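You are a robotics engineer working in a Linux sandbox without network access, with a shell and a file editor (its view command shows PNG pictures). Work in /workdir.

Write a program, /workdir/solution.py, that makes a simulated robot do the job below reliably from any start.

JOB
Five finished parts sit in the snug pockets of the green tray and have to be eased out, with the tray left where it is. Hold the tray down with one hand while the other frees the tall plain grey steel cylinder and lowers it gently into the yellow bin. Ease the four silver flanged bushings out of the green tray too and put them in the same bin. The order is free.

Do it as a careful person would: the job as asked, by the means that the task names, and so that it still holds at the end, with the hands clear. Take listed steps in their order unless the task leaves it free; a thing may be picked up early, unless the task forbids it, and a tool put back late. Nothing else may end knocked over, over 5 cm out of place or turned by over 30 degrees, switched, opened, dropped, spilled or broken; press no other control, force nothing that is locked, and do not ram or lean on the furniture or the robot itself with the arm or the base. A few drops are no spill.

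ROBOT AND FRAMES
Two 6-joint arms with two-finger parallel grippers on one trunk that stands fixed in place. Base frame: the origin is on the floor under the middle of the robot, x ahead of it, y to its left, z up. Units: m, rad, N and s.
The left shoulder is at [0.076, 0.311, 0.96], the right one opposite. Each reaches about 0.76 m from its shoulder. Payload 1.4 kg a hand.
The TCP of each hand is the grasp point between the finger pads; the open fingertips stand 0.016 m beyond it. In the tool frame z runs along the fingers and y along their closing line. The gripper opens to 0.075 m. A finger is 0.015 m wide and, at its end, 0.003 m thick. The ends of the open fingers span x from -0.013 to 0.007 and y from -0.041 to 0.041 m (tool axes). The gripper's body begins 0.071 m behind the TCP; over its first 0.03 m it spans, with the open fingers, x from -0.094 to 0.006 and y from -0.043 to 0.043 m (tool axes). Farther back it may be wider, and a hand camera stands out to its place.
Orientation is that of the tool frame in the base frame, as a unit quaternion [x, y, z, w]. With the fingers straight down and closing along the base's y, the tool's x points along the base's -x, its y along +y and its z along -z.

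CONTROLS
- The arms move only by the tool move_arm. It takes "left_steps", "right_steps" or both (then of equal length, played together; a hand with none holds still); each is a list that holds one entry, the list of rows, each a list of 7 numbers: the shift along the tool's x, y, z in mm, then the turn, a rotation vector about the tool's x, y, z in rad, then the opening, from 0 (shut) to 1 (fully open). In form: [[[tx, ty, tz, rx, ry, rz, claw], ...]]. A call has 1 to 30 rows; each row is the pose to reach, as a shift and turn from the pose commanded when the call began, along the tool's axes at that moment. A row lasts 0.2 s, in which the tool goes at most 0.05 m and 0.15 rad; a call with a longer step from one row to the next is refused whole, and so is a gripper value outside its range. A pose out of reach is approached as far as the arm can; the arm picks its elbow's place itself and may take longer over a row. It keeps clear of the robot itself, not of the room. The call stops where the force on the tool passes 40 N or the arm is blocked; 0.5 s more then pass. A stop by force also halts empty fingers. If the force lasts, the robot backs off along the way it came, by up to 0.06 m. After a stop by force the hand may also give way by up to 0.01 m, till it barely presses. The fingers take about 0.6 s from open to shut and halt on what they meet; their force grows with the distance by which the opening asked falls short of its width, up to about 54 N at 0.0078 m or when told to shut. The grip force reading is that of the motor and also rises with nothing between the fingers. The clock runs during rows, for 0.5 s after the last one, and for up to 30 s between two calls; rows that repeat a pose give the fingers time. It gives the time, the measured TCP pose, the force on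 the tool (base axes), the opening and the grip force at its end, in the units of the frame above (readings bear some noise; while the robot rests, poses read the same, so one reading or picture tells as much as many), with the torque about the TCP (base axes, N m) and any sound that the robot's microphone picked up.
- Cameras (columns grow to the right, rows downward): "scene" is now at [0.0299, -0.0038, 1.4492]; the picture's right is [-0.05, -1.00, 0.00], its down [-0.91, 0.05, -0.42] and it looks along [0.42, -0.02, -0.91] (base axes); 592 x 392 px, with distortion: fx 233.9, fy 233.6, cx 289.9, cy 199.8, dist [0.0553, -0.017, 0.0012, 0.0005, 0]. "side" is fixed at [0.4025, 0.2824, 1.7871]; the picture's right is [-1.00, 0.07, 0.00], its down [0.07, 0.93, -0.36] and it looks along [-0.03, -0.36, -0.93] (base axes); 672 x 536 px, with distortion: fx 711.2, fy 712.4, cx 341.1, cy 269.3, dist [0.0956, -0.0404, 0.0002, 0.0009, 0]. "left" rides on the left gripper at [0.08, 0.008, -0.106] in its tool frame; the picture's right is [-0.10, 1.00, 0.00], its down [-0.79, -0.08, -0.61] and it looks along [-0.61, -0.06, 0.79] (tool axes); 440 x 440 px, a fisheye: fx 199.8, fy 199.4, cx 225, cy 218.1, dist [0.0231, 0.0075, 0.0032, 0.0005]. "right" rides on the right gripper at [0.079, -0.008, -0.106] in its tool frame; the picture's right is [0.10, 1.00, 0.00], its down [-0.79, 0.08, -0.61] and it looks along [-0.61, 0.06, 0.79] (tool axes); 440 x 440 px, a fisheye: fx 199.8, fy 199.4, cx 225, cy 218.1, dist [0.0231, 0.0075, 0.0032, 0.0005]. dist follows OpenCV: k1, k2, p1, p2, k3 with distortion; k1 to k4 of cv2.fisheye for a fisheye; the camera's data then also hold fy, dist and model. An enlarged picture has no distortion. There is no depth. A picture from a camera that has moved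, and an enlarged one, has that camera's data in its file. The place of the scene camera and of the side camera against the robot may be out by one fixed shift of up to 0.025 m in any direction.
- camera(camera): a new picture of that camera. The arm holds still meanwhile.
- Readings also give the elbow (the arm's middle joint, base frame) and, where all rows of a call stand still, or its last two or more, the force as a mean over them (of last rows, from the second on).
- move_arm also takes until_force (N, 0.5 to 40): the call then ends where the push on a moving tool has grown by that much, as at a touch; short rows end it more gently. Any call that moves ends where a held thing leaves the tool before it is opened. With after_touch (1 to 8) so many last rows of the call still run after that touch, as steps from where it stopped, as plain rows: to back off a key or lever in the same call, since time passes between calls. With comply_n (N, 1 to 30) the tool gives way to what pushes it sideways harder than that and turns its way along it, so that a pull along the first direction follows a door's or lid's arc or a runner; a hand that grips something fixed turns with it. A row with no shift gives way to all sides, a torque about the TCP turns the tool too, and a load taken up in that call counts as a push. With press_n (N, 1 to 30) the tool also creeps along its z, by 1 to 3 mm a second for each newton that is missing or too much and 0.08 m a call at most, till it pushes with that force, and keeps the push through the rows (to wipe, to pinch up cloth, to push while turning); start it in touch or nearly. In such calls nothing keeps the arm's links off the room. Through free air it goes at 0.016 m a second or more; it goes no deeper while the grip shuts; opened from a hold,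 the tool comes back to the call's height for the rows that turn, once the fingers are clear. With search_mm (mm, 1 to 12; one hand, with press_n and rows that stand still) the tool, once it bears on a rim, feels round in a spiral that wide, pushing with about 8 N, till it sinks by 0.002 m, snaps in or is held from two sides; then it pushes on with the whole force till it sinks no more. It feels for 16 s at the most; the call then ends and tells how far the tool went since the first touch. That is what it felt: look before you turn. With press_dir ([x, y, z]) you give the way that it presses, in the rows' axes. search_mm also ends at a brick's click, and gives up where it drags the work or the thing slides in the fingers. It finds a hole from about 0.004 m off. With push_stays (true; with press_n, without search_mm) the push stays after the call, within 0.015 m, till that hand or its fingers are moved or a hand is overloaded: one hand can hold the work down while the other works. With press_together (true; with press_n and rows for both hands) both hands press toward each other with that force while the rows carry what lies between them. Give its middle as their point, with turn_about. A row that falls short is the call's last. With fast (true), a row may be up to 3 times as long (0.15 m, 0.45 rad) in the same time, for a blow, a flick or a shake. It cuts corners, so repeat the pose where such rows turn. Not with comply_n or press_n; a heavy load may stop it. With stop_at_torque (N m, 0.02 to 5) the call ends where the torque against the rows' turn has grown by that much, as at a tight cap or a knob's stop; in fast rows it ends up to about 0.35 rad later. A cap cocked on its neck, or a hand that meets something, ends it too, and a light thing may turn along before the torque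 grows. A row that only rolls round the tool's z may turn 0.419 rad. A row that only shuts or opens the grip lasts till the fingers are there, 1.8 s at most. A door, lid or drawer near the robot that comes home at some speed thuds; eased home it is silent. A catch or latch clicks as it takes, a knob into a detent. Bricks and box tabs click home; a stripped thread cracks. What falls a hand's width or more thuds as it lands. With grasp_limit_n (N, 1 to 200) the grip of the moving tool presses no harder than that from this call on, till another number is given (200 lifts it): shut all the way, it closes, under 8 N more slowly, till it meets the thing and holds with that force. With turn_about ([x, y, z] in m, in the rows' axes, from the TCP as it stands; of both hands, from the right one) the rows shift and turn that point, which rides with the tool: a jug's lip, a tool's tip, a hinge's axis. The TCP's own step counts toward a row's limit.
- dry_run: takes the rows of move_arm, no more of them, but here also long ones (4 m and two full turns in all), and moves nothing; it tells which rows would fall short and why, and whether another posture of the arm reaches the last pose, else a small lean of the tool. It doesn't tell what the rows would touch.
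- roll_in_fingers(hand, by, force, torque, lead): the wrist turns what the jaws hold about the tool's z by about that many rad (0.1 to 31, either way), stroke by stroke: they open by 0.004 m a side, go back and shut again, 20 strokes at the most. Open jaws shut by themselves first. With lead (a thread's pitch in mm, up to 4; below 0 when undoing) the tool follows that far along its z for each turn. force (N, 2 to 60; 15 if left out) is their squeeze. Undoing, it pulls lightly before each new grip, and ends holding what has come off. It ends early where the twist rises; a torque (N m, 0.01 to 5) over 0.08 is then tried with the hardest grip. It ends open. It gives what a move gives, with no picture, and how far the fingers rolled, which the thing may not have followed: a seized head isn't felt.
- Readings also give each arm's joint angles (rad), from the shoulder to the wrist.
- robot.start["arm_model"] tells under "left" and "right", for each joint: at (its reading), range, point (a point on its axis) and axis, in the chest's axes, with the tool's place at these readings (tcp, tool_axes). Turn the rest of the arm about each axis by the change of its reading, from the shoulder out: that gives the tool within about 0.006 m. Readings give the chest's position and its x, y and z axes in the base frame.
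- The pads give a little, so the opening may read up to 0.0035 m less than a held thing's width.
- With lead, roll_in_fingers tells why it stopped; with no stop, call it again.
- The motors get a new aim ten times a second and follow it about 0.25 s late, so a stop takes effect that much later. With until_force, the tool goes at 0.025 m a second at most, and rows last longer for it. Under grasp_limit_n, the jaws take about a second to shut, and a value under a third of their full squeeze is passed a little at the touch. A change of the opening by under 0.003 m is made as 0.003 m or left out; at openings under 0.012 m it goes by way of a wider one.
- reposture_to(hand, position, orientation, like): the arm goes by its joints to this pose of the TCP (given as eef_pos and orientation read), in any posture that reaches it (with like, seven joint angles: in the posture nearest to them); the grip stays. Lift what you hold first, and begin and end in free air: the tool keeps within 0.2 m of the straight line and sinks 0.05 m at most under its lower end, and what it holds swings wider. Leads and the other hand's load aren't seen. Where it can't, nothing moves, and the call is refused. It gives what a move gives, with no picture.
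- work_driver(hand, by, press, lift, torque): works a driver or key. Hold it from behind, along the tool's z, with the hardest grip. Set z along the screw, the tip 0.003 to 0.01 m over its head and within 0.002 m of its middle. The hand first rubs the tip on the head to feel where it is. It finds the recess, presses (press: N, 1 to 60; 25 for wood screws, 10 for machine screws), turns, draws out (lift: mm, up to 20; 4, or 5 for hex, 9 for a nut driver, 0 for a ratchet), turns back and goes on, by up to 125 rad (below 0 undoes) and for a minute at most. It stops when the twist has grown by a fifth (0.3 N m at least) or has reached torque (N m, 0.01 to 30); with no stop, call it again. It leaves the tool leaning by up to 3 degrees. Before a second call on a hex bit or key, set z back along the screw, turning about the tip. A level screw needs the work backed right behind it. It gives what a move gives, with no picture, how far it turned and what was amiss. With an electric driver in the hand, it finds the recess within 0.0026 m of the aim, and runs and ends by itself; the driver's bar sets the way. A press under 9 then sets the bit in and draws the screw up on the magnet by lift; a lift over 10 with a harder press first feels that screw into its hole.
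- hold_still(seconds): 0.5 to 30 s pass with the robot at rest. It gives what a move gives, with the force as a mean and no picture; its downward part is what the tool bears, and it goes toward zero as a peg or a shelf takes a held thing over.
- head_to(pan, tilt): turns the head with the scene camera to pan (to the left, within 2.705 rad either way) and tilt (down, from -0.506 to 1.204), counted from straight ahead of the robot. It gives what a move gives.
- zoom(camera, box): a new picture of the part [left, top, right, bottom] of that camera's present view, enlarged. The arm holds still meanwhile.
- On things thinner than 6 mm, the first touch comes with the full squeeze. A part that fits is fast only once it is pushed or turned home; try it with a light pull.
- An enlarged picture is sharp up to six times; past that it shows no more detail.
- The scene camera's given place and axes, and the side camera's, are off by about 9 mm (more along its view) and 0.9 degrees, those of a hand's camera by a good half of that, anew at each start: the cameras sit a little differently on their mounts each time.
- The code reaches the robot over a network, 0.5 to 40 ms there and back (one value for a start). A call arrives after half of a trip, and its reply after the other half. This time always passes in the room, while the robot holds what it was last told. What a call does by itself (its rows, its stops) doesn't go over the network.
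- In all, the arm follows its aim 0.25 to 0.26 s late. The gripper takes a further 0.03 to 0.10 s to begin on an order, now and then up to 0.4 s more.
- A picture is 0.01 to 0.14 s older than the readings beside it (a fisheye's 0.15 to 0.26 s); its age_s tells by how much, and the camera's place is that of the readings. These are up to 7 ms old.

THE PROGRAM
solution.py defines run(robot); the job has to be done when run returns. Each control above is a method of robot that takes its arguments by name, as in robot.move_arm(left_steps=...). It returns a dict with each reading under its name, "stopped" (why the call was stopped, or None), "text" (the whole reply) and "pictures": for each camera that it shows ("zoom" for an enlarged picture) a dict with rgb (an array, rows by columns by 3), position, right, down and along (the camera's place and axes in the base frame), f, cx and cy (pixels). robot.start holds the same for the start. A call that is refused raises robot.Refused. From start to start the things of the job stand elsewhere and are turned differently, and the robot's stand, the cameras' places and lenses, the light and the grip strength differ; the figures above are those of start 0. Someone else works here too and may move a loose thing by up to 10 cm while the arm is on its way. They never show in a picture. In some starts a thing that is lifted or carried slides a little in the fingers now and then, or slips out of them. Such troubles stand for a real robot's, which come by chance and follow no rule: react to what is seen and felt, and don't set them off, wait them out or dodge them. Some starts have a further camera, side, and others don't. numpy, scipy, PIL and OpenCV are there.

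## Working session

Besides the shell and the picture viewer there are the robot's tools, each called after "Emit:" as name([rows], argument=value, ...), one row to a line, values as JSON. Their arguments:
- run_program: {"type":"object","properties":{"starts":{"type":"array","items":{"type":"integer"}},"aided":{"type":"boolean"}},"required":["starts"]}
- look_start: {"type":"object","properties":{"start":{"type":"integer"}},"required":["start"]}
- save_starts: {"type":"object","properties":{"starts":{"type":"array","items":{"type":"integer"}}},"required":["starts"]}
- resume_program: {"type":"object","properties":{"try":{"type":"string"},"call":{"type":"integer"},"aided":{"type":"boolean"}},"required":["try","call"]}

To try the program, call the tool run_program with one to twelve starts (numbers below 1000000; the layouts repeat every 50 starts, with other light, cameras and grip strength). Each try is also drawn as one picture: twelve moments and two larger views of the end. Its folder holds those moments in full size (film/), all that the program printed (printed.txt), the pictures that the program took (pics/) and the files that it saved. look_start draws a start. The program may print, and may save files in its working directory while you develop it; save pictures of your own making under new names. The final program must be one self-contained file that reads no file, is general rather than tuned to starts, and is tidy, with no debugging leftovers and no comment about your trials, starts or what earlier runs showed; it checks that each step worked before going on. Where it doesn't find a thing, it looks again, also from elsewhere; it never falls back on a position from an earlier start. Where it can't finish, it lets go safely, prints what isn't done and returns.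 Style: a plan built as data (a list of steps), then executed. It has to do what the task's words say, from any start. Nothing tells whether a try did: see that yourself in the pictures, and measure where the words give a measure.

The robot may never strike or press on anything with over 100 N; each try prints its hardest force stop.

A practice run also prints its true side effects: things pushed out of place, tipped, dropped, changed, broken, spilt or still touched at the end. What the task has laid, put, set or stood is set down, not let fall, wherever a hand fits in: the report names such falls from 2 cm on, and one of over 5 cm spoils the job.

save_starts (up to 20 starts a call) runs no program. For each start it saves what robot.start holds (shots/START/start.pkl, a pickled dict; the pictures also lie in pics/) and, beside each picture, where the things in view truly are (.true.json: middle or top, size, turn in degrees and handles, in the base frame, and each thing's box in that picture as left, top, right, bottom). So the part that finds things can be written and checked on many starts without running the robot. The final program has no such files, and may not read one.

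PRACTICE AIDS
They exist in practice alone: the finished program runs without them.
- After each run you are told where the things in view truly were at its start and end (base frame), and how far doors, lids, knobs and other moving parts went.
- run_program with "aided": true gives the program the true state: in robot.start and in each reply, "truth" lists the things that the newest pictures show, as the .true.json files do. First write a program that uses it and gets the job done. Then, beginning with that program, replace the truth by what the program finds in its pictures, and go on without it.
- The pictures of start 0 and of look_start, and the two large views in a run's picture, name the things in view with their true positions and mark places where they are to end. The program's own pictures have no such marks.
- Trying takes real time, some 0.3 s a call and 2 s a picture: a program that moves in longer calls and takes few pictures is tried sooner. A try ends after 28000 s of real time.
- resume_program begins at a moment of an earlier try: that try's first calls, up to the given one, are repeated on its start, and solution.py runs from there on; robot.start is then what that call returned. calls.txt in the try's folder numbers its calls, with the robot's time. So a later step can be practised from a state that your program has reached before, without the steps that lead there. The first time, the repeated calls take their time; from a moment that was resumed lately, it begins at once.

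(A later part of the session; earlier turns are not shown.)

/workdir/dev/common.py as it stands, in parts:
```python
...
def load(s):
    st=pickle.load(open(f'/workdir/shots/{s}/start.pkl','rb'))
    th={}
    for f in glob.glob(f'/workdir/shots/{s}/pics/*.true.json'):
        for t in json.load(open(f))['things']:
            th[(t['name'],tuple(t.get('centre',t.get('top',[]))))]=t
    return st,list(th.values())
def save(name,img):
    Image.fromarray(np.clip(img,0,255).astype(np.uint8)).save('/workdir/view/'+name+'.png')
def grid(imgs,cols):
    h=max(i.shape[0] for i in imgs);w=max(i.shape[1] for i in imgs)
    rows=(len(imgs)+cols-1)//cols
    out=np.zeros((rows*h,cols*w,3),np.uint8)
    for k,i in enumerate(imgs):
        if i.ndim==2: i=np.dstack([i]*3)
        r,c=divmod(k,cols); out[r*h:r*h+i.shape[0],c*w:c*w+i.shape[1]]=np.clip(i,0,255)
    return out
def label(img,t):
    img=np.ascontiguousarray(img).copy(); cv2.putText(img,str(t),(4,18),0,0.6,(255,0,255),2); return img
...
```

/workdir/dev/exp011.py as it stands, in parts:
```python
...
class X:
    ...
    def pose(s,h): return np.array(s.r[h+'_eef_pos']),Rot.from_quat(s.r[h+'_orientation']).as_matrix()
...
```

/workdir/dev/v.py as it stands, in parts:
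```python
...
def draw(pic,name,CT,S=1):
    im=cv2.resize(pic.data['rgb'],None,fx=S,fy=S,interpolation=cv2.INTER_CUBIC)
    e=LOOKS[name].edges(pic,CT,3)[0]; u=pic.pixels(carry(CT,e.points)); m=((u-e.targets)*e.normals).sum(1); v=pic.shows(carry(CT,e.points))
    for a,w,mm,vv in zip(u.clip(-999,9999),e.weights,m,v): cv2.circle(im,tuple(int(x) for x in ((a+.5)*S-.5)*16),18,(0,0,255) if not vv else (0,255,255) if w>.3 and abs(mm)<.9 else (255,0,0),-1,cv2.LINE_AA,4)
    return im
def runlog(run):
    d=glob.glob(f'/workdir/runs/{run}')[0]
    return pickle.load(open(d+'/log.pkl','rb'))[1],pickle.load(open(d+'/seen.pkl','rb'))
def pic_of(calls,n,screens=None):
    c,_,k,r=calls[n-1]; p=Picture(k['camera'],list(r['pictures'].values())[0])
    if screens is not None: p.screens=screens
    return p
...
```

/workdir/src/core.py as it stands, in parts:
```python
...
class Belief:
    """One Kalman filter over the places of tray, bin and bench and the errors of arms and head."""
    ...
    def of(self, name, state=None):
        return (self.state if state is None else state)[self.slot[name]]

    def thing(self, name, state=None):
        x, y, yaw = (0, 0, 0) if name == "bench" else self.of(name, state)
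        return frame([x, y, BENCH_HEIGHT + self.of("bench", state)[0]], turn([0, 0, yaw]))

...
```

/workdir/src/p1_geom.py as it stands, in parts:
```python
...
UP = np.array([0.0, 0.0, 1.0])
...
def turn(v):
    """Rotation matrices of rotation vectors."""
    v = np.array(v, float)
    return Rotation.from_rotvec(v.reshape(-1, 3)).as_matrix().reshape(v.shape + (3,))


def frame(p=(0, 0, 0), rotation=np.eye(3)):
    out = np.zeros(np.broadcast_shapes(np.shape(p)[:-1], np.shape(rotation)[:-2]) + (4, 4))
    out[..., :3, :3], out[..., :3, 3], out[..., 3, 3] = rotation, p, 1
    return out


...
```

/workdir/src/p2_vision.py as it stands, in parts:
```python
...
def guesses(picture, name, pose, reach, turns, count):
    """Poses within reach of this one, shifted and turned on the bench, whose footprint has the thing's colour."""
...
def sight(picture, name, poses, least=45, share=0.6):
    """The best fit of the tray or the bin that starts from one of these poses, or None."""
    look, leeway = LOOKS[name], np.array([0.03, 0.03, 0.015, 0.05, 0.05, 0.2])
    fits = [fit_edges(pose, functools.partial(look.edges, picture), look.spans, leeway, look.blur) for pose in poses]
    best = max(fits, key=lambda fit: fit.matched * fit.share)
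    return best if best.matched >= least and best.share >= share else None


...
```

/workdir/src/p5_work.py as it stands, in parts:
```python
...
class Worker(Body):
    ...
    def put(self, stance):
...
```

```bash
cd /workdir; cat dev/v.py; cat dev/common.py; head -30 runs/018_start4/dbg.txt | cut -c1-400; python - <<'E'
import pickle,numpy as np,glob
np.set_printoptions(precision=3,suppress=True,linewidth=200)
for s in range(0,52):
    d=pickle.load(open(f'shots/{s}/start.pkl','rb'))
    print(s,np.array(d['left_eef_pos']),np.array(d['right_eef_pos']),np.array(d['right_joint angles']), np.array(d['left_joint angles'])[[0,1,3]])
E
```

```text
# usage: v.py RUN filter-expression [cols] : overlays of observe() calls
from common import *
import sys,time
exec(open('../src/core.py').read())
np.set_printoptions(precision=1,suppress=True,linewidth=200)
def draw(pic,name,CT,S=1):
    im=cv2.resize(pic.data['rgb'],None,fx=S,fy=S,interpolation=cv2.INTER_CUBIC)
    e=LOOKS[name].edges(pic,CT,3)[0]; u=pic.pixels(carry(CT,e.points)); m=((u-e.targets)*e.normals).sum(1); v=pic.shows(carry(CT,e.points))
    for a,w,mm,vv in zip(u.clip(-999,9999),e.weights,m,v): cv2.circle(im,tuple(int(x) for x in ((a+.5)*S-.5)*16),18,(0,0,255) if not vv else (0,255,255) if w>.3 and abs(mm)<.9 else (255,0,0),-1,cv2.LINE_AA,4)
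    return im
def runlog(run):
    d=glob.glob(f'/workdir/runs/{run}')[0]
    return pickle.load(open(d+'/log.pkl','rb'))[1],pickle.load(open(d+'/seen.pkl','rb'))
def pic_of(calls,n,screens=None):
    c,_,k,r=calls[n-1]; p=Picture(k['camera'],list(r['pictures'].values())[0])
    if screens is not None: p.screens=screens
    return p
if __name__=='__main__':
    calls,seen=runlog(sys.argv[1]); ims=[]
    for e in seen:
        p=pic_of(calls,e['call'],e['screens'])
        if eval(sys.argv[2],dict(e,cam=p.camera)):
            try: im=draw(p,e['name'],e['after'])
            except Exception: im=p.data['rgb']
            ims.append(label(im,f"{e['call']} {p.camera} {e['ok']}"))
    save('a',grid(ims[:12],int(sys.argv[3]) if len(sys.argv)>3 else 4))
import pickle, json, glob, os, numpy as np, cv2
from PIL import Image
def load(s):
    st=pickle.load(open(f'/workdir/shots/{s}/start.pkl','rb'))
    th={}
    for f in glob.glob(f'/workdir/shots/{s}/pics/*.true.json'):
        for t in json.load(open(f))['things']:
            th[(t['name'],tuple(t.get('centre',t.get('top',[]))))]=t
    return st,list(th.values())
def save(name,img):
    Image.fromarray(np.clip(img,0,255).astype(np.uint8)).save('/workdir/view/'+name+'.png')
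def grid(imgs,cols):
    h=max(i.shape[0] for i in imgs);w=max(i.shape[1] for i in imgs)
    rows=(len(imgs)+cols-1)//cols
    out=np.zeros((rows*h,cols*w,3),np.uint8)
    for k,i in enumerate(imgs):
        if i.ndim==2: i=np.dstack([i]*3)
        r,c=divmod(k,cols); out[r*h:r*h+i.shape[0],c*w:c*w+i.shape[1]]=np.clip(i,0,255)
    return out
def label(img,t):
    img=np.ascontiguousarray(img).copy(); cv2.putText(img,str(t),(4,18),0,0.6,(255,0,255),2); return img
from scipy.spatial.transform import Rotation as Rot
def camR(c): return np.array([c['right'],c['down'],c['along']]).T
def proj(c,P):
    X=(np.atleast_2d(P)-c['position'])@camR(c)
    x,y=X[:,0]/X[:,2],X[:,1]/X[:,2]
    if c.get('model')=='fisheye':
        r=np.hypot(X[:,0],X[:,1]);th=np.arctan2(r,X[:,2]);k=c['dist'];t2=th*th
        s=th*(1+t2*(k[0]+t2*(k[1]+t2*(k[2]+t2*k[3]))))/np.maximum(r,1e-9);x,y=X[:,0]*s,X[:,1]*s
    elif c.get('model')=='radial':
        k1,k2,p1,p2,k3=c['dist'];r2=x*x+y*y;g=1+r2*(k1+r2*(k2+r2*k3))
        x,y=x*g+2*p1*x*y+p2*(r2+2*x*x),y*g+p1*(r2+2*y*y)+2*p2*x*y
    return np.c_[c['f']*x+c['cx'],c.get('fy',c['f'])*y+c['cy']]
def pose(r,h): return np.array(r[h+'_eef_pos']),Rot.from_quat(r[h+'_orientation']).as_matrix()
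def rz(a): return Rot.from_rotvec([0,0,a]).as_matrix()
def shots_of(run):
    st,log=pickle.load(open(f'/workdir/runs/{run}/log.pkl','rb'))
    last=dict(st);out=[]
    for n,t,k,r in log:
        last.update(r)
        if n in('zoom','camera'): out.append((k['camera'],n,list(r['pictures'].values())[0],dict(last)))
    return st,out
def thing(th,name):
    return [t for t in th if t['name']==name and (name!='pocket tray' or t['size'][1]>0.1)][0]
def poly(im,c,P,col,S=1,closed=False):
    P=np.array(P,float)
    if closed: P=np.vstack([P,P[:1]])
    Q=np.vstack([np.linspace(a,b,10) for a,b in zip(P[:-1],P[1:])])
    cv2.polylines(im,[np.int32(((proj(c,Q)+0.5)*S-0.5)*16)],False,col,1,cv2.LINE_AA,4)
  5 !! [('stopped', None), ('t', 5.3), ('right hand out of reach, approached as far as the arm can', 'row 7 (row 7: joint 4 at its end (1 is at the shoulder); short by 0.011 m and 0.0 rad)'), ("right joints allow a turn about the tool's z of", [2.094, -2.094])]
  6 SETBACK the right arm stopped short: right hand out of reach, approached as far as the arm can
 11 !! [('stopped', None), ('t', 10.3), ('right hand out of reach, approached as far as the arm can', 'row 5 (row 5: joint 4 at its end (1 is at the shoulder); short by 0.004 m and 0.0 rad)'), ("right joints allow a turn about the tool's z of", [2.094, -2.094])]
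 12 SETBACK the right arm stopped short: right hand out of reach, approached as far as the arm can
 17 !! [('stopped', None), ('t', 15.2), ('right hand out of reach, approached as far as the arm can', 'row 5 (row 5: joint 4 at its end (1 is at the shoulder); short by 0.004 m and 0.0 rad)'), ("right joints allow a turn about the tool's z of", [2.094, -2.094])]
 18 SETBACK the right arm stopped short: right hand out of reach, approached as far as the arm can
 23 !! [('stopped', None), ('t', 20.1), ('right hand out of reach, approached as far as the arm can', 'row 5 (row 5: joint 4 at its end (1 is at the shoulder); short by 0.004 m and 0.0 rad)'), ("right joints allow a turn about the tool's z of", [2.094, -2.094])]
 24 SETBACK the right arm stopped short: right hand out of reach, approached as far as the arm can
 29 !! [('stopped', None), ('t', 24.9), ('right hand out of reach, approached as far as the arm can', 'row 4 (row 4: joint 4 at its end (1 is at the shoulder); short by 0.003 m and 0.0 rad)'), ("right joints allow a turn about the tool's z of", [2.094, -2.094])]
 30 SETBACK the right arm stopped short: right hand out of reach, approached as far as the arm can
0 [0.256 0.468 1.03 ] [ 0.25  -0.111  1.031] [0.681 0.122 0.    1.489 1.524 1.576 0.679] [-0.606  0.087  1.534]
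1 [0.263 0.46  1.03 ] [ 0.255 -0.103  1.031] [0.689 0.145 0.    1.463 1.515 1.571 0.689] [-0.569  0.096  1.527]
2 [0.263 0.46  1.029] [ 0.297 -0.154  1.03 ] [0.483 0.182 0.    1.424 1.527 1.576 0.48 ] [-0.567  0.094  1.532]
3 [0.256 0.095 1.03 ] [ 0.296 -0.154  1.03 ] [0.482 0.178 0.    1.428 1.527 1.573 0.478] [0.709 0.182 1.424]
4 [0.322 0.231 1.031] [ 0.398 -0.299  0.885] [ 0.005  0.468  0.     1.627  1.044  1.578 -0.003] [0.229 0.161 1.445]
5 [0.291 0.164 1.032] [ 0.254 -0.097  1.031] [0.702 0.166 0.    1.44  1.527 1.564 0.7  ] [0.463 0.147 1.459]
6 [0.247 0.117 1.031] [ 0.244 -0.122  1.031] [0.667 0.093 0.    1.525 1.532 1.576 0.661] [0.668 0.103 1.513]
7 [0.246 0.115 1.031] [ 0.252 -0.106  1.031] [0.691 0.145 0.    1.464 1.529 1.574 0.688] [0.674 0.105 1.51 ]
8 [0.255 0.468 1.03 ] [ 0.253 -0.103  1.031] [0.696 0.155 0.    1.456 1.529 1.574 0.691] [-0.607  0.087  1.532]
9 [0.307 0.301 1.03 ] [ 0.276 -0.185  1.031] [0.41  0.065 0.    1.557 1.522 1.564 0.41 ] [0.    0.084 1.538]
10 [0.208 0.505 1.031] [ 0.398 -0.301  0.885] [-0.003  0.466  0.     1.628  1.042  1.566 -0.005] [-0.813  0.044  1.578]
11 [0.253 0.1   1.031] [ 0.397 -0.303  0.885] [-0.005  0.466  0.     1.63   1.045  1.578 -0.003] [0.695 0.152 1.456]
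12 [0.283 0.435 1.031] [ 0.398 -0.303  0.885] [-0.003  0.468  0.     1.627  1.044  1.578 -0.005] [-0.471  0.117  1.497]
13 [0.287 0.271 1.032] [ 0.395 -0.301  0.885] [-0.005  0.466  0.     1.63   1.051  1.566 -0.003] [0.103 0.01  1.607]
14 [0.257 0.466 1.027] [ 0.255 -0.101  1.03 ] [0.698 0.162 0.    1.447 1.529 1.576 0.695] [-0.6    0.086  1.548]
15 [0.306 0.3   1.03 ] [ 0.285 -0.175  1.031] [0.44  0.11  0.    1.504 1.525 1.576 0.435] [-0.005  0.082  1.538]
16 [0.285 0.272 1.031] [ 0.397 -0.302  0.884] [-0.005  0.468  0.     1.628  1.044  1.574 -0.005] [0.101 0.012 1.611]
17 [0.306 0.3   1.031] [ 0.319 -0.232  1.031] [0.218 0.161 0.    1.449 1.529 1.566 0.218] [0.005 0.082 1.536]
18 [0.325 0.223 1.03 ] [ 0.397 -0.3    0.884] [ 0.003  0.468  0.     1.628  1.047  1.578 -0.005] [0.241 0.188 1.417]
19 [0.246 0.119 1.031] [ 0.253 -0.104  1.031] [0.693 0.152 0.    1.459 1.529 1.576 0.689] [0.663 0.094 1.524]
20 [0.306 0.301 1.03 ] [ 0.248 -0.113  1.031] [0.675 0.11  0.    1.503 1.522 1.564 0.675] [0.002 0.082 1.539]
21 [0.281 0.178 1.031] [ 0.397 -0.301  0.885] [-0.005  0.466  0.     1.63   1.044  1.567 -0.005] [0.428 0.094 1.522]
22 [0.247 0.119 1.031] [ 0.398 -0.301  0.885] [-0.005  0.466  0.     1.628  1.042  1.564 -0.005] [0.661 0.077 1.538]
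23 [0.33  0.314 1.03 ] [ 0.397 -0.297  0.884] [ 0.005  0.466  0.     1.63   1.044  1.566 -0.003] [-0.047  0.154  1.454]
24 [0.305 0.302 1.032] [ 0.313 -0.239  1.031] [0.199 0.136 0.    1.477 1.529 1.566 0.199] [-0.003  0.084  1.534]
25 [0.247 0.12  1.031] [ 0.254 -0.102  1.031] [0.695 0.152 0.    1.456 1.522 1.569 0.691] [0.665 0.093 1.524]
26 [0.276 0.186 1.031] [ 0.399 -0.302  0.885] [-0.003  0.466  0.     1.628  1.038  1.576 -0.005] [0.408 0.059 1.56 ]
27 [0.292 0.167 1.031] [ 0.396 -0.3    0.884] [ 0.003  0.468  0.     1.628  1.047  1.576 -0.003] [0.452 0.131 1.477]
28 [0.253 0.105 1.031] [ 0.252 -0.099  1.031] [0.702 0.173 0.    1.438 1.541 1.567 0.702] [0.691 0.147 1.464]
29 [0.324 0.224 1.03 ] [ 0.398 -0.301  0.883] [-0.003  0.468  0.     1.632  1.037  1.566 -0.003] [0.239 0.188 1.419]
30 [0.317 0.238 1.031] [ 0.394 -0.3    0.884] [ 0.005  0.469  0.     1.63   1.058  1.578 -0.003] [0.206 0.147 1.463]
31 [0.252 0.105 1.032] [ 0.249 -0.113  1.032] [0.677 0.113 0.    1.499 1.524 1.574 0.674] [0.686 0.141 1.468]
32 [0.306 0.3   1.032] [ 0.286 -0.17   1.031] [0.449 0.133 0.    1.482 1.538 1.567 0.447] [0.005 0.084 1.532]
33 [0.245 0.121 1.03 ] [ 0.254 -0.101  1.031] [0.698 0.161 0.    1.449 1.531 1.574 0.696] [0.665 0.091 1.531]
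34 [0.251 0.379 1.03 ] [ 0.397 -0.303  0.885] [-0.005  0.468  0.     1.628  1.047  1.578 -0.003] [-0.318 -0.075  1.695]
35 [0.306 0.299 1.031] [ 0.278 -0.186  1.031] [0.414 0.066 0.    1.552 1.518 1.576 0.412] [0.003 0.084 1.534]
36 [0.306 0.303 1.031] [ 0.277 -0.184  1.031] [0.412 0.065 0.    1.555 1.518 1.564 0.414] [-0.005  0.084  1.536]
37 [0.307 0.303 1.033] [ 0.291 -0.17   1.034] [0.443 0.126 0.    1.473 1.524 1.576 0.443] [-0.007  0.084  1.525]
38 [0.276 0.19  1.031] [ 0.256 -0.096  1.03 ] [0.705 0.176 0.    1.431 1.529 1.573 0.703] [0.403 0.056 1.566]
39 [0.245 0.477 1.03 ] [ 0.397 -0.3    0.884] [ 0.003  0.468  0.     1.628  1.047  1.576 -0.003] [-0.653  0.08   1.543]
40 [0.275 0.188 1.031] [ 0.396 -0.302  0.884] [-0.005  0.466  0.     1.63   1.045  1.576 -0.005] [0.407 0.054 1.566]
41 [0.252 0.472 1.028] [ 0.398 -0.3    0.884] [ 0.003  0.468  0.     1.627  1.042  1.576 -0.003] [-0.625  0.084  1.546]
42 [0.305 0.3   1.031] [ 0.291 -0.16   1.03 ] [0.468 0.161 0.    1.452 1.532 1.564 0.464] [0.005 0.084 1.536]
43 [0.265 0.457 1.028] [ 0.294 -0.155  1.031] [0.476 0.173 0.    1.433 1.529 1.562 0.475] [-0.557  0.096  1.534]
44 [0.248 0.306 1.03 ] [ 0.399 -0.303  0.884] [-0.005  0.468  0.     1.628  1.04   1.578 -0.003] [-0.021 -0.133  1.749]
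45 [0.328 0.238 1.03 ] [ 0.398 -0.3    0.884] [ 0.003  0.468  0.     1.628  1.04   1.578 -0.003] [0.199 0.138 1.468]
46 [0.311 0.301 1.032] [ 0.254 -0.097  1.031] [0.703 0.171 0.    1.436 1.529 1.566 0.702] [-0.003  0.089  1.524]
47 [0.306 0.3   1.031] [ 0.281 -0.181  1.031] [0.422 0.082 0.    1.534 1.52  1.571 0.422] [-0.003  0.082  1.534]
48 [0.291 0.162 1.031] [ 0.251 -0.111  1.031] [0.682 0.126 0.    1.487 1.525 1.576 0.679] [0.459 0.154 1.457]
49 [0.297 0.153 1.03 ] [ 0.248 -0.114  1.032] [0.675 0.11  0.    1.503 1.524 1.573 0.672] [0.478 0.183 1.422]
50 [0.291 0.161 1.031] [ 0.258 -0.092  1.03 ] [0.712 0.188 0.    1.417 1.525 1.576 0.71 ] [0.466 0.157 1.454]
51 [0.305 0.3   1.029] [ 0.26 -0.09  1.03] [0.712 0.187 0.    1.417 1.513 1.574 0.71 ] [0.003 0.082 1.545]
```

```bash
cd /workdir; grep -v TRUTH runs/018_start6/dbg.txt | cut -c1-220 | head -60; cd dev; python v.py 018_start6 "cam!='scene' and name=='tray'"
```

```text
 12    learn scene bin True 111 0.86 news [-21.   -8.3  -0.2] left [-10.3  -2.2   7.8] thing [-12.5  -1.2   0.5]
 17    learn scene tray True 166 0.84 news [ 0.6  3.3 -5.1] left [ 0.3  0.8 -1. ] thing [3.7 0.1 0.1]
 18    learn scene bin True 138 0.90 news [-12.5   0.6  10.8] left [-10.4   2.2   9.2] thing [-2.7 -0.2 -0.1]
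 20  travel left t 21.1 err [-3.6 -1.2 -3. ] gap 0.0751
 22    learn left tray True 126 0.64 news [-12.9  -2.5   1.2] left [-0.5  0.3 -0.1] thing [-0.4 12.   0.2]
 23  travel left t 24.8 err [-0.6 -0.1 -1.1] gap 0.0751
 24    learn left bin True 147 0.99 news [-2.1 -1.9 -4. ] left [ 0.  -0.5 -1.2] thing [-1.7  3.6  0. ]
 26  travel left t 32.1 err [-1.7  0.1  0.6] gap 0.0751
 27  travel right t 37.8 err [1.5 0.8 0.2] gap 0.0751
 29    learn right bin True 153 0.96 news [-2.3 -2.7  6.1] left [ 1.9  0.1 -0.6] thing [6.2 2.1 0.7]
 30  travel right t 41.7 err [-0.9  2.4 -0.3] gap 0.0751
 31    NOT SEEN right tray
 32  travel right t 44.5 err [-0.6 -0.6 -1.7] gap 0.0751
 33    NOT SEEN right tray
 34  travel right t 47.3 err [-0.2 -0.5 -1. ] gap 0.0751
 35    NOT SEEN right tray
 36  travel right t 53.6 err [-0.5 -0.8 -0.2] gap 0.0751
 37    learn scene tray True 143 0.80 news [-2.2  2.6 -3.9] left [-2.5  2.1 -3.3] thing [0.1 0.1 0. ]
 37    learn scene bin True 133 0.87 news [-11.4   2.4   9.9] left [-11.    2.    9.3] thing [-0.1  0.  -0. ]
 37 ROUTE steel cylinder tray | left tray [75.8 25.2  4. ] tilt 25 side -19 cost 2.3 | right tray [-75.8  25.2   4. ] tilt 30 side 0 cost 0.6 | right bin [ 0.  -8.6  4. ] tilt 30 side 0 cost 1.4 2.0s
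 39  travel left t 62.4 err [ 0.  -1.8  0.7] gap 0.0
 40    learn scene tray True 116 0.78 news [ 1.1  1.8 -4.2] left [ 0.8  1.6 -3.9] thing [0. 0. 0.]
 40    learn scene bin True 133 0.87 news [-10.2   1.7   8.9] left [-9.8  1.6  8.5] thing [-0. -0. -0.]
 41    learn left tray True 138 0.94 news [ 0.5 -0.7  4. ] left [ 0.1 -0.1  0. ] thing [-0.2  0.1 -0.1]
 42   slide left z 79.6 err [-1.3 -1.   0.1] defl [-3. 15. -0.  0.  8.  5.] F [0.7, 0.7, 1.2] gap 0.0
 43   slide left z 39.6 err [-2.1  0.8 -2.1] defl [  1.   8.   7. -11.   2.  -0.] F [-0.7, -0.3, 1.4] gap 0.0
 44    learn left tray True 122 0.95 news [-0.3 -0.2  0.4] left [ 0.  -0.1 -0. ] thing [-0.1  0.  -0. ]
 45   slide left z 39.6 err [-0.5 -0.  -0.9] defl [  0. -12.   7.  -5.  -0.  -1.] F [3.5, 0.3, -1.3] gap 0.0
 46   slide left z 19.6 err [-1.   0.5  1.7] defl [  2.  17.   5. -11.  -4.   4.] F [-1.5, -0.2, 2.0] gap 0.0
 47   slide left z 18.6 err [-2.  -0.2  0.6] defl [-1. 50. 15. 30. 17.  5.] F [-4.6, 1.2, 7.9] gap 0.0
 51    learn scene tray True 110 0.77 news [ 1.4  1.2 -2.7] left [ 1.2  1.1 -2.6] thing [0. 0. 0.]
 51    NOT SEEN scene bin
 52    NOT SEEN left bin
 53    learn right bin True 32 0.84 news [ 61.4 -48.6  -3.9] left [ 44.2 -11.5  -4.6] thing [ 0.8  0.  -0.2]
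 54  travel right t 80.8 err [0.7 0.2 2.6] gap 0.0598
 55    learn scene tray True 86 0.72 news [-3.6  0.4 -0.4] left [-3.4  0.3 -0.3] thing [0. 0. 0.]
 55    NOT SEEN scene bin
 56    NOT SEEN left bin
 57    learn right bin True 36 0.72 news [10.9 -4.2  2.9] left [ 9.9 -3.   1.4] thing [-0.3 -0.2  0.1]
 58    NOT SEEN right tray
 58 SETBACK the right hand does not see the tray
 59    learn scene tray True 82 0.70 news [-6.4  1.2 -2. ] left [-6.3  1.1 -2. ] thing [0. 0. 0.]
 59    NOT SEEN scene bin
 60    NOT SEEN left bin
 61    learn right bin True 38 0.73 news [20.8 -5.3  1.1] left [13.5 -3.3  0. ] thing [ 0.8 -0.1  0.1]
 61 ROUTE steel cylinder tray | left tray [75.8 25.2  4. ] tilt 25 side -19 cost 0.4 | right tray [-75.8  25.2   4. ] tilt 30 side 0 cost 0.6 | right bin [ 0.  -8.6  4. ] tilt 30 side 0 cost 1.4 2.0s
 62    learn scene tray True 73 0.68 news [-2.2  1.4 -2. ] left [-2.1  1.3 -1.9] thing [0. 0. 0.]
 62    NOT SEEN scene bin
 63    NOT SEEN left bin
 64    learn right bin True 37 0.73 news [10.5 -2.8 -0.3] left [ 9.3 -2.3 -0.3] thing [ 0.2 -0.   0. ]
 65  travel right t 87.7 err [-3.4 -2.  -4.9] gap 0.0598
 66    learn scene tray True 92 0.74 news [ 3.3  2.7 -4.9] left [ 3.1  2.6 -4.7] thing [-0. -0.  0.]
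 66    NOT SEEN scene bin
 67    NOT SEEN left bin
 68    learn right bin False 70 0.90 news [50.1  0.1  3.9] left [50.1  0.1  3.9] thing [0. 0. 0.]
 68    learn right bin False 70 0.90 news [50.1  0.1  3.9] left [50.1  0.1  3.9] thing [0. 0. 0.]
 68    learn right bin True 70 0.90 news [ 1.2 -1.2  3.9] left [1.3 0.  3.1] thing [-4.8  3.  -0.1]
 68 SETBACK the bin has been moved
 69    learn scene tray True 88 0.71 news [-1.3  2.7 -5.3] left [-1.4  2.6 -5.2] thing [-0. -0.  0.]
 69    NOT SEEN scene bin
```

View /workdir/view/a.png

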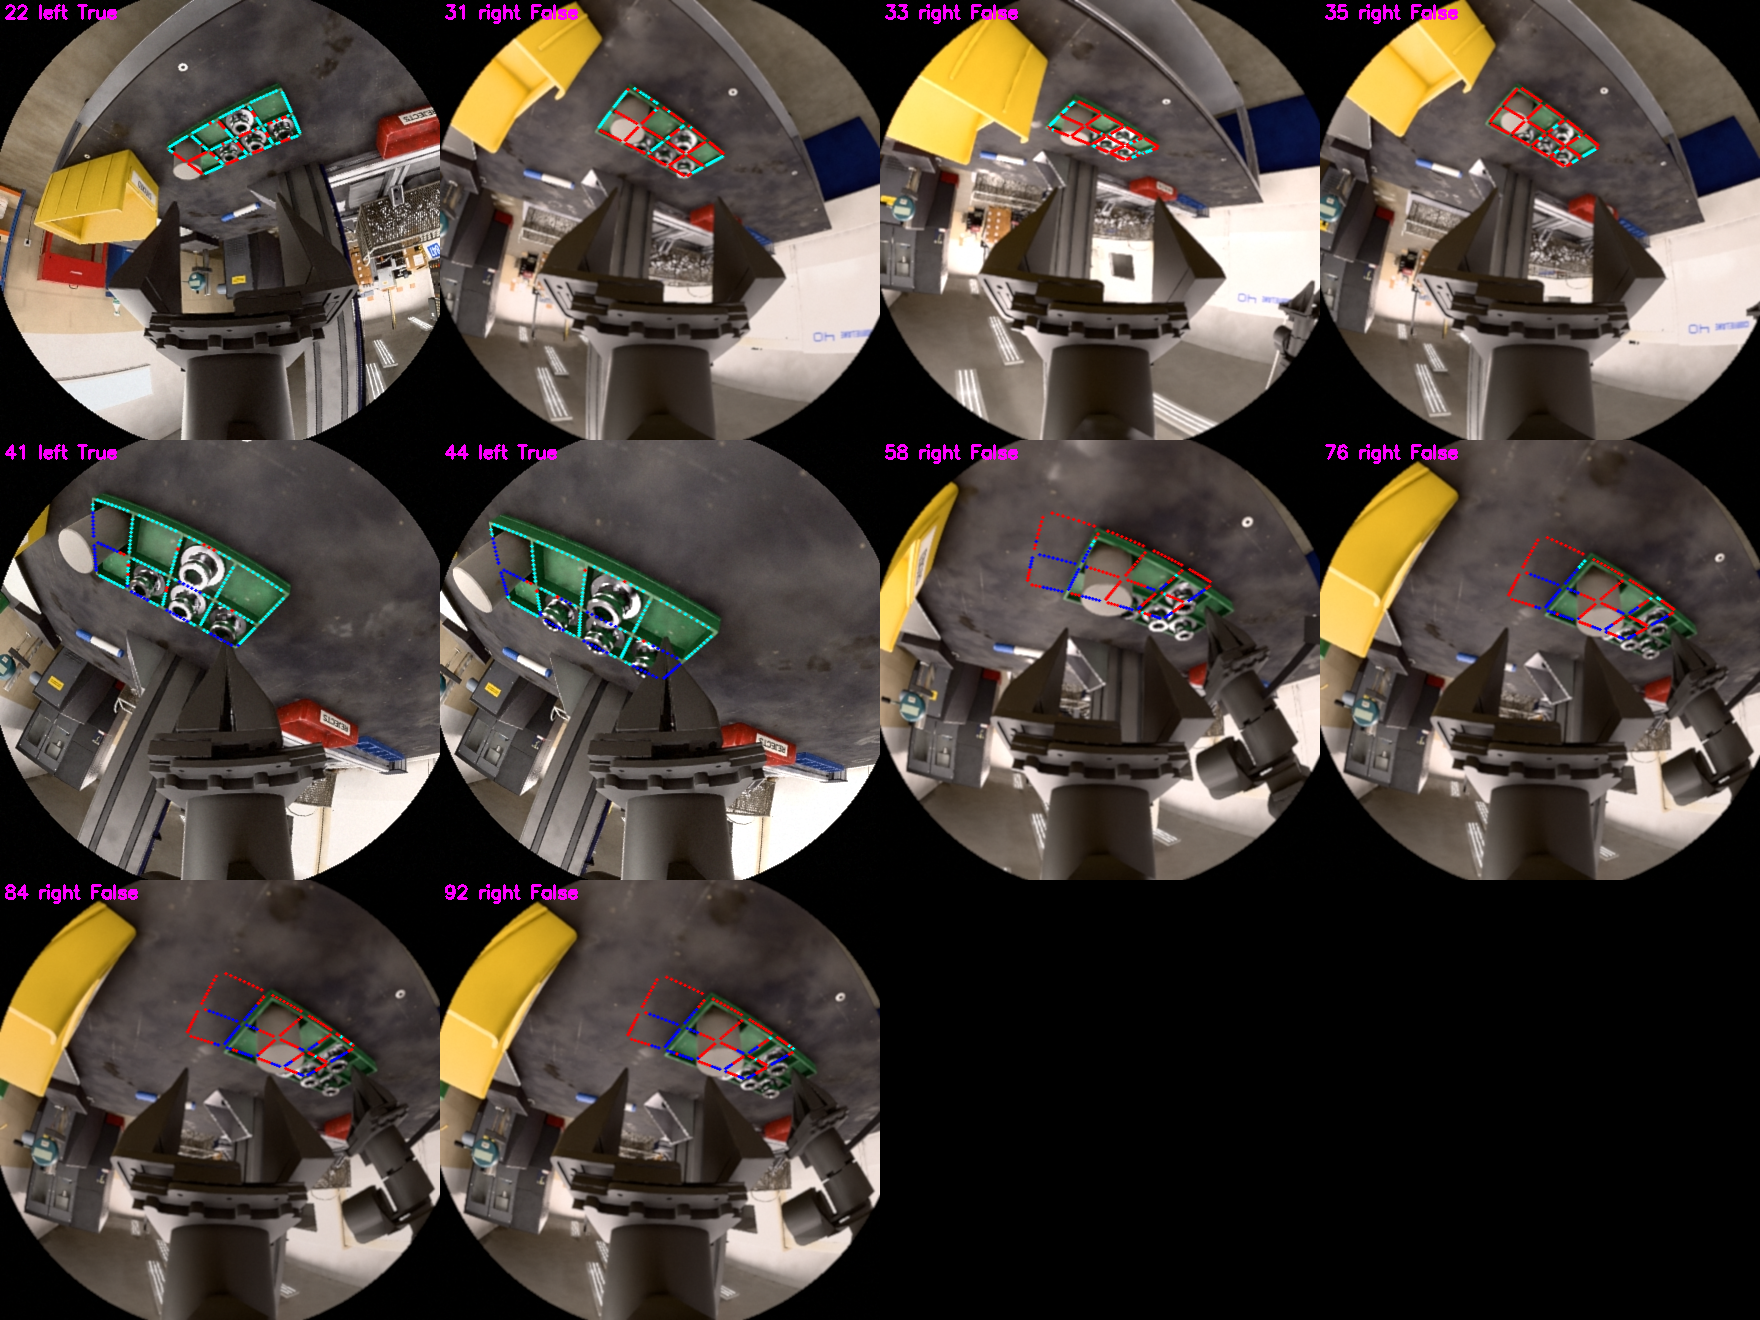

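```bash
cd /workdir/dev; python v.py 018_start6 "name=='bin' and call in (40,51,52,53,55,57,61,68)"; cd ..; grep -v TRUTH runs/018_start10/dbg.txt | cut -c1-200 | sed -n 5,40p;  grep -v TRUTH runs/018_start19/dbg.txt | cut -c1-200 | head
```

```text
 23    learn scene tray True 174 0.88 news [-1.5 -9.5 -1.2] left [-0.1 -0.8  0.7] thing [-8.8  1.3  0.1]
 24    learn scene bin True 142 0.97 news [ 3.4 -4.3  8.3] left [-2.5 -7.5  3. ] thing [-3.7 -3.3 -0.4]
 25  travel left t 23.2 err [-0.4 -0.6  0.7] gap 0.075
 27    NOT SEEN left tray
 28  travel left t 27.0 err [ 0.3 -0.3 -0.3] gap 0.075
 29    NOT SEEN left tray
 30  travel left t 31.5 err [-0.9 -0.8 -0.5] gap 0.075
 31    NOT SEEN left tray
 32  travel left t 36.1 err [-0.9  1.3 -2. ] gap 0.075
 33    NOT SEEN left bin
 34  travel left t 39.6 err [ 0.7  0.7 -0.4] gap 0.075
 35    NOT SEEN left bin
 36  travel left t 44.1 err [ 0.2 -0.7  3.3] gap 0.075
 37    NOT SEEN left bin
 39  travel left t 52.2 err [-0.7 -0.2  0.2] gap 0.075
 40  travel right t 57.2 err [-2.5  1.5 -0.8] gap 0.075
 42    NOT SEEN right bin
 43  travel right t 60.9 err [-0.5 -0.8  0. ] gap 0.075
 44    NOT SEEN right bin
 45  travel right t 65.2 err [ 0.3  0.2 -0.4] gap 0.075
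 46    NOT SEEN right bin
 47  travel right t 69.6 err [-1.3 -0.8 -1.6] gap 0.075
 48    NOT SEEN right tray
 49  travel right t 72.3 err [ 0.6  0.1 -1.3] gap 0.075
 50    NOT SEEN right tray
 51  travel right t 75.7 err [ 0.3 -1.2  0.2] gap 0.075
 52    NOT SEEN right tray
 54  travel right t 83.6 err [-0.9  0.3  0.1] gap 0.075
 55    learn scene tray True 166 0.93 news [-3.6  2.7 -6.7] left [-3.9  2.1 -6.2] thing [ 0.6 -0.3  0. ]
 55    learn scene bin True 121 0.76 news [-9.4 -3.6 -2.8] left [-8.9 -3.4 -2.9] thing [ 0.3  0.  -0. ]
 55 ROUTE steel cylinder tray | left tray [75.8 25.2  4. ] tilt 25 side 0 cost 1.9 | right tray [-75.8  25.2   4. ] tilt 55 side 0 cost 1.6 | right bin [17.5 60.3  4. ] tilt 55 side 0 cost 1.6 2.3s
 57  travel left t 91.9 err [-2.3 -0.4 -0.4] gap 0.0
 58    learn scene tray True 154 0.92 news [ 1.4  2.7 -4.2] left [ 0.9  2.3 -3.9] thing [ 0.3 -0.4  0. ]
 58    learn scene bin True 122 0.77 news [-6.2 -5.1 -0.7] left [-5.9 -4.8 -0.8] thing [ 0.1  0.1 -0. ]
 59    NOT SEEN left tray
 59 SETBACK the left hand does not see the tray
 11    learn scene tray True 166 0.84 news [-7.7 -9.3 11.4] left [-1.7 -1.3  1.1] thing [-8.   6.6 -0.7]
 17    learn scene tray True 162 0.82 news [ 2.  -0.4  0. ] left [ 1.6 -0.1  0.2] thing [-0.  -0.8 -0. ]
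 21    learn scene tray True 171 0.86 news [-3.2 -2.1  2.9] left [-2.  -1.2  0.9] thing [-0.7  1.6 -0. ]
 25    learn scene tray True 167 0.84 news [-0.3  1.1 -5.3] left [-0.1  0.8 -0.9] thing [-6.8  0.5  0.1]
 26 SETBACK the tray and the bin are not both in sight
 29    learn scene tray True 166 0.84 news [-2.7 -1.2  3.2] left [-1.6 -0.8  0.7] thing [-3.2  2.2  0. ]
 35    learn scene tray True 159 0.80 news [ 3.1  3.6 -3.1] left [ 2.4  1.6 -1.6] thing [ 2.4 -1.8  0. ]
 39    learn scene tray True 169 0.85 news [-3.2 -2.8  2.4] left [-2.3 -1.4  1. ] thing [-1.5  1.6 -0. ]
 43    learn scene tray True 167 0.84 news [ 1.5  0.3 -1. ] left [ 1.   0.2 -0.1] thing [-1.1 -0.1  0. ]
 44 SETBACK the tray and the bin are not both in sight
```

View /workdir/view/a.png

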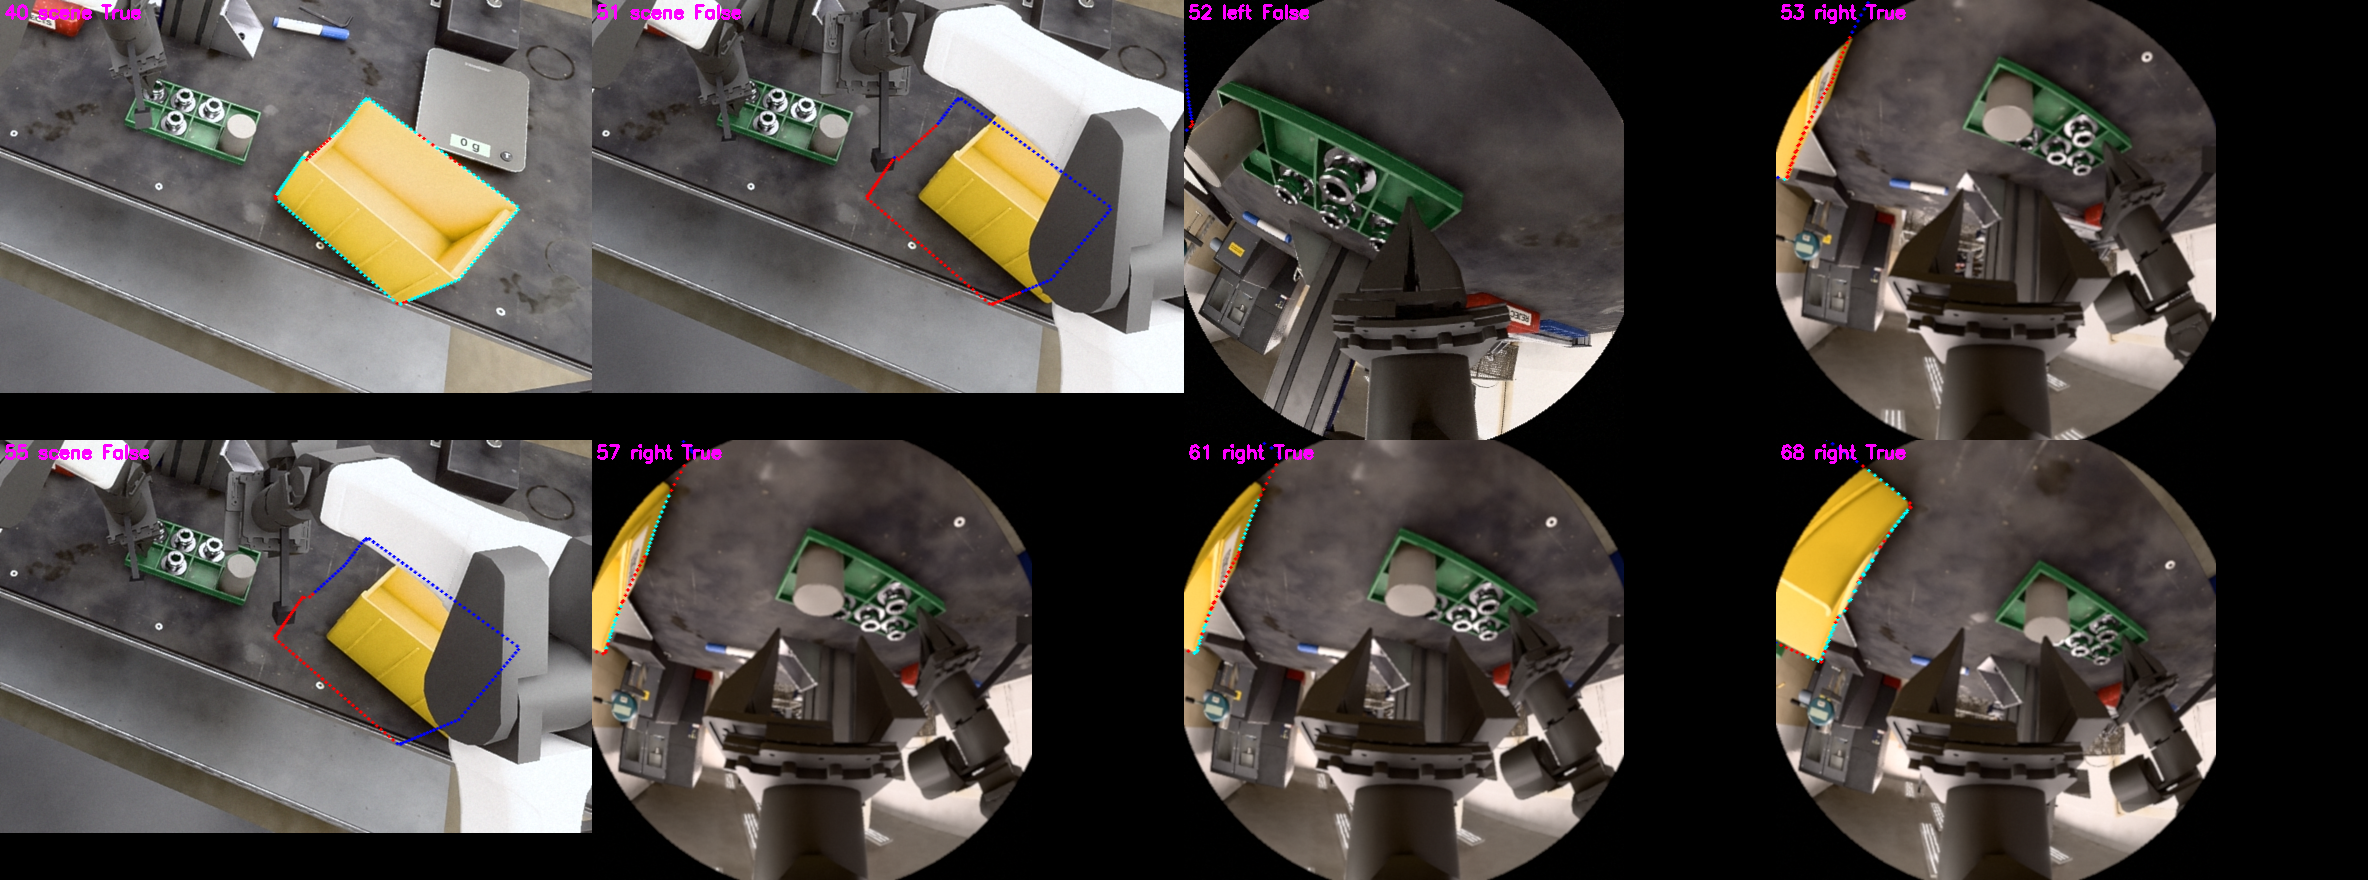

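```bash
cd /workdir/dev; cat > q.py <<'E'
from v import *
calls,seen=runlog('018_start19')
ims=[label(pic_of(calls,n+1).data['rgb'],n+1) for n,c in enumerate(calls[:26]) if c[0] in('zoom','camera') and c[2]['camera']=='scene']
save('a',grid(ims[:6],3))
E
python q.py
```

```text
(no output)
```

View /workdir/view/a.png

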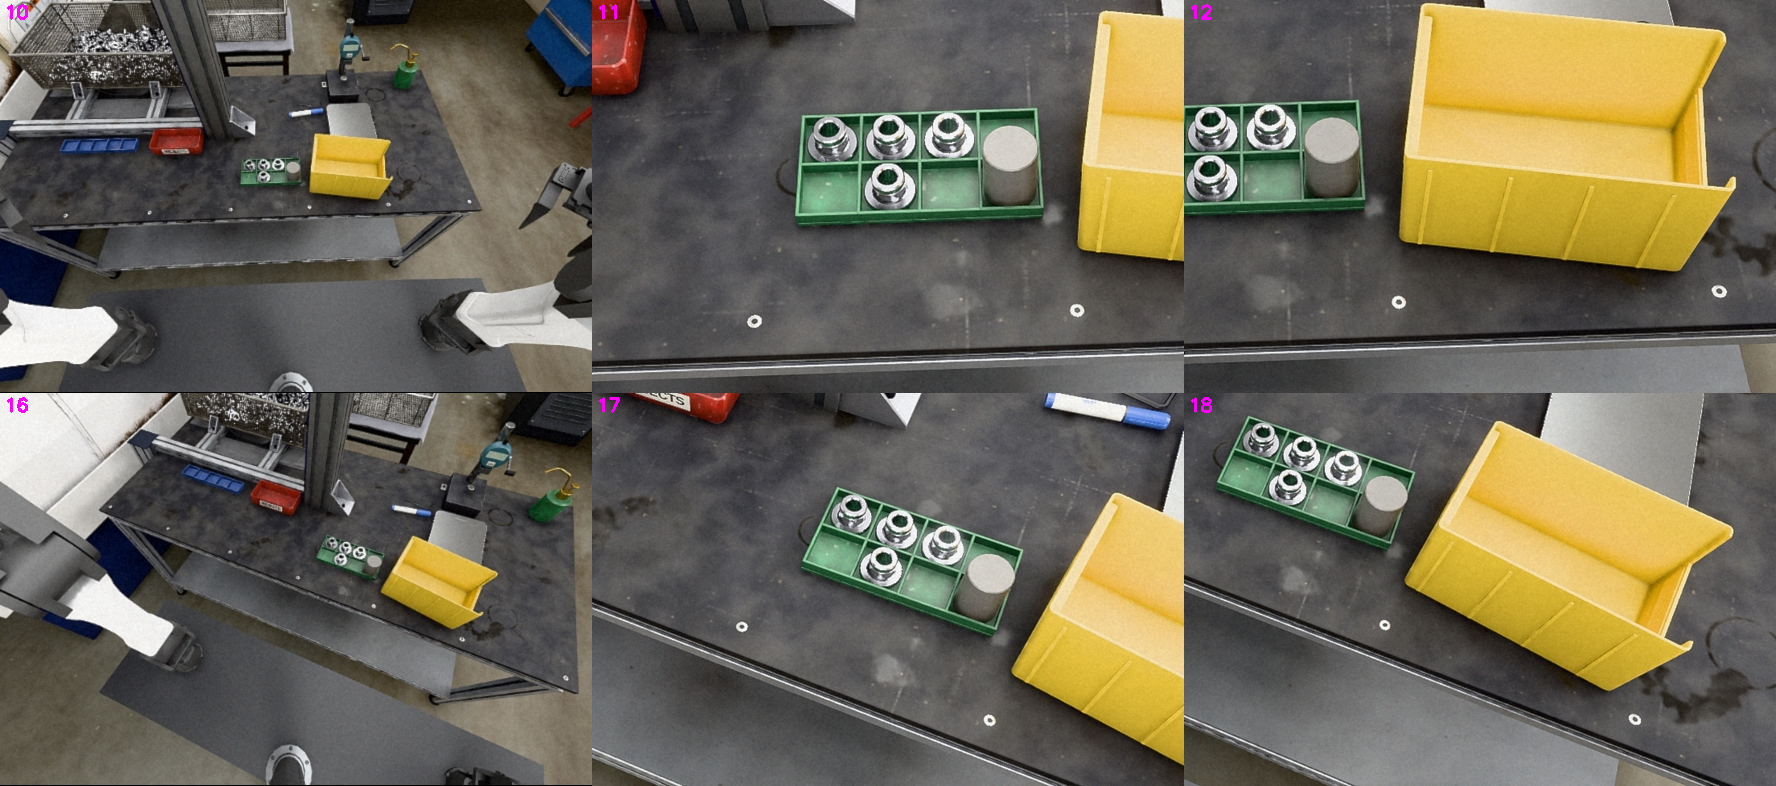

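```bash
cd /workdir/dev; cat > q.py <<'E'
from v import *
calls,seen=runlog('018_start19')
b=Belief(); ims=[]
for n0,n in ((10,12),(16,18)):
    pic=pic_of(calls,n0); view=pic_of(calls,n); name='bin'
    middle=inv(pic.pose)@b.thing('bench')@frame([.4,0,0])
    g=guesses(pic,name,middle,.55,np.radians(range(0,180,10)),1)[0]; b.put(name,pic.pose@g); print(b.of('bin')*[1000,1000,57.3])
    e=inv(view.pose)@b.thing(name)
    poses=guesses(view,name,e,.04,np.radians(range(-20,21,4)),3); poses+=[p@frame(rotation=turn(UP*np.pi)) for p in poses]
    for p in poses:
        s=sight(view,name,[p],0,0); w=view.pose@s.pose; print(s.matched,round(s.share,2),w[:3,3]*1000,np.degrees(Rotation.from_matrix(w[:3,:3]).as_euler('zyx')))
        ims.append(draw(view,name,s.pose))
save('a',grid(ims[:6],3))
E
python q.py
```

```text
[ 524. -168.   80.]
81 0.46 [ 547.8 -173.1  725.5] [80.1 -0.6  0.8]
83 0.47 [ 547.9 -173.2  725.4] [80.1 -0.6  0.8]
36 0.26 [ 531.2 -207.9  727.4] [102.3   1.2   1.6]
79 0.4 [ 507.3 -166.4  711.8] [-99.5  -0.3   0.8]
68 0.4 [ 507.2 -167.1  711.8] [-99.   -0.2   1.1]
35 0.3 [ 526.9 -204.6  721.1] [-79.4   1.5   1.8]
[ 520. -156.   80.]
91 0.44 [ 549.7 -167.8  723.3] [79.  -0.1 -0.6]
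72 0.34 [ 504.7 -159.7  711.5] [79.3  0.1 -0.7]
39 0.24 [ 531.2 -201.2  727.3] [101.1  -0.7   0.2]
91 0.46 [ 505.3 -159.8  711.1] [-100.7    0.1   -0.6]
91 0.46 [ 504.6 -159.7  711.7] [-100.7    0.1   -0.6]
91 0.47 [ 505.9 -160.   710.6] [-100.7    0.    -0.7]
```

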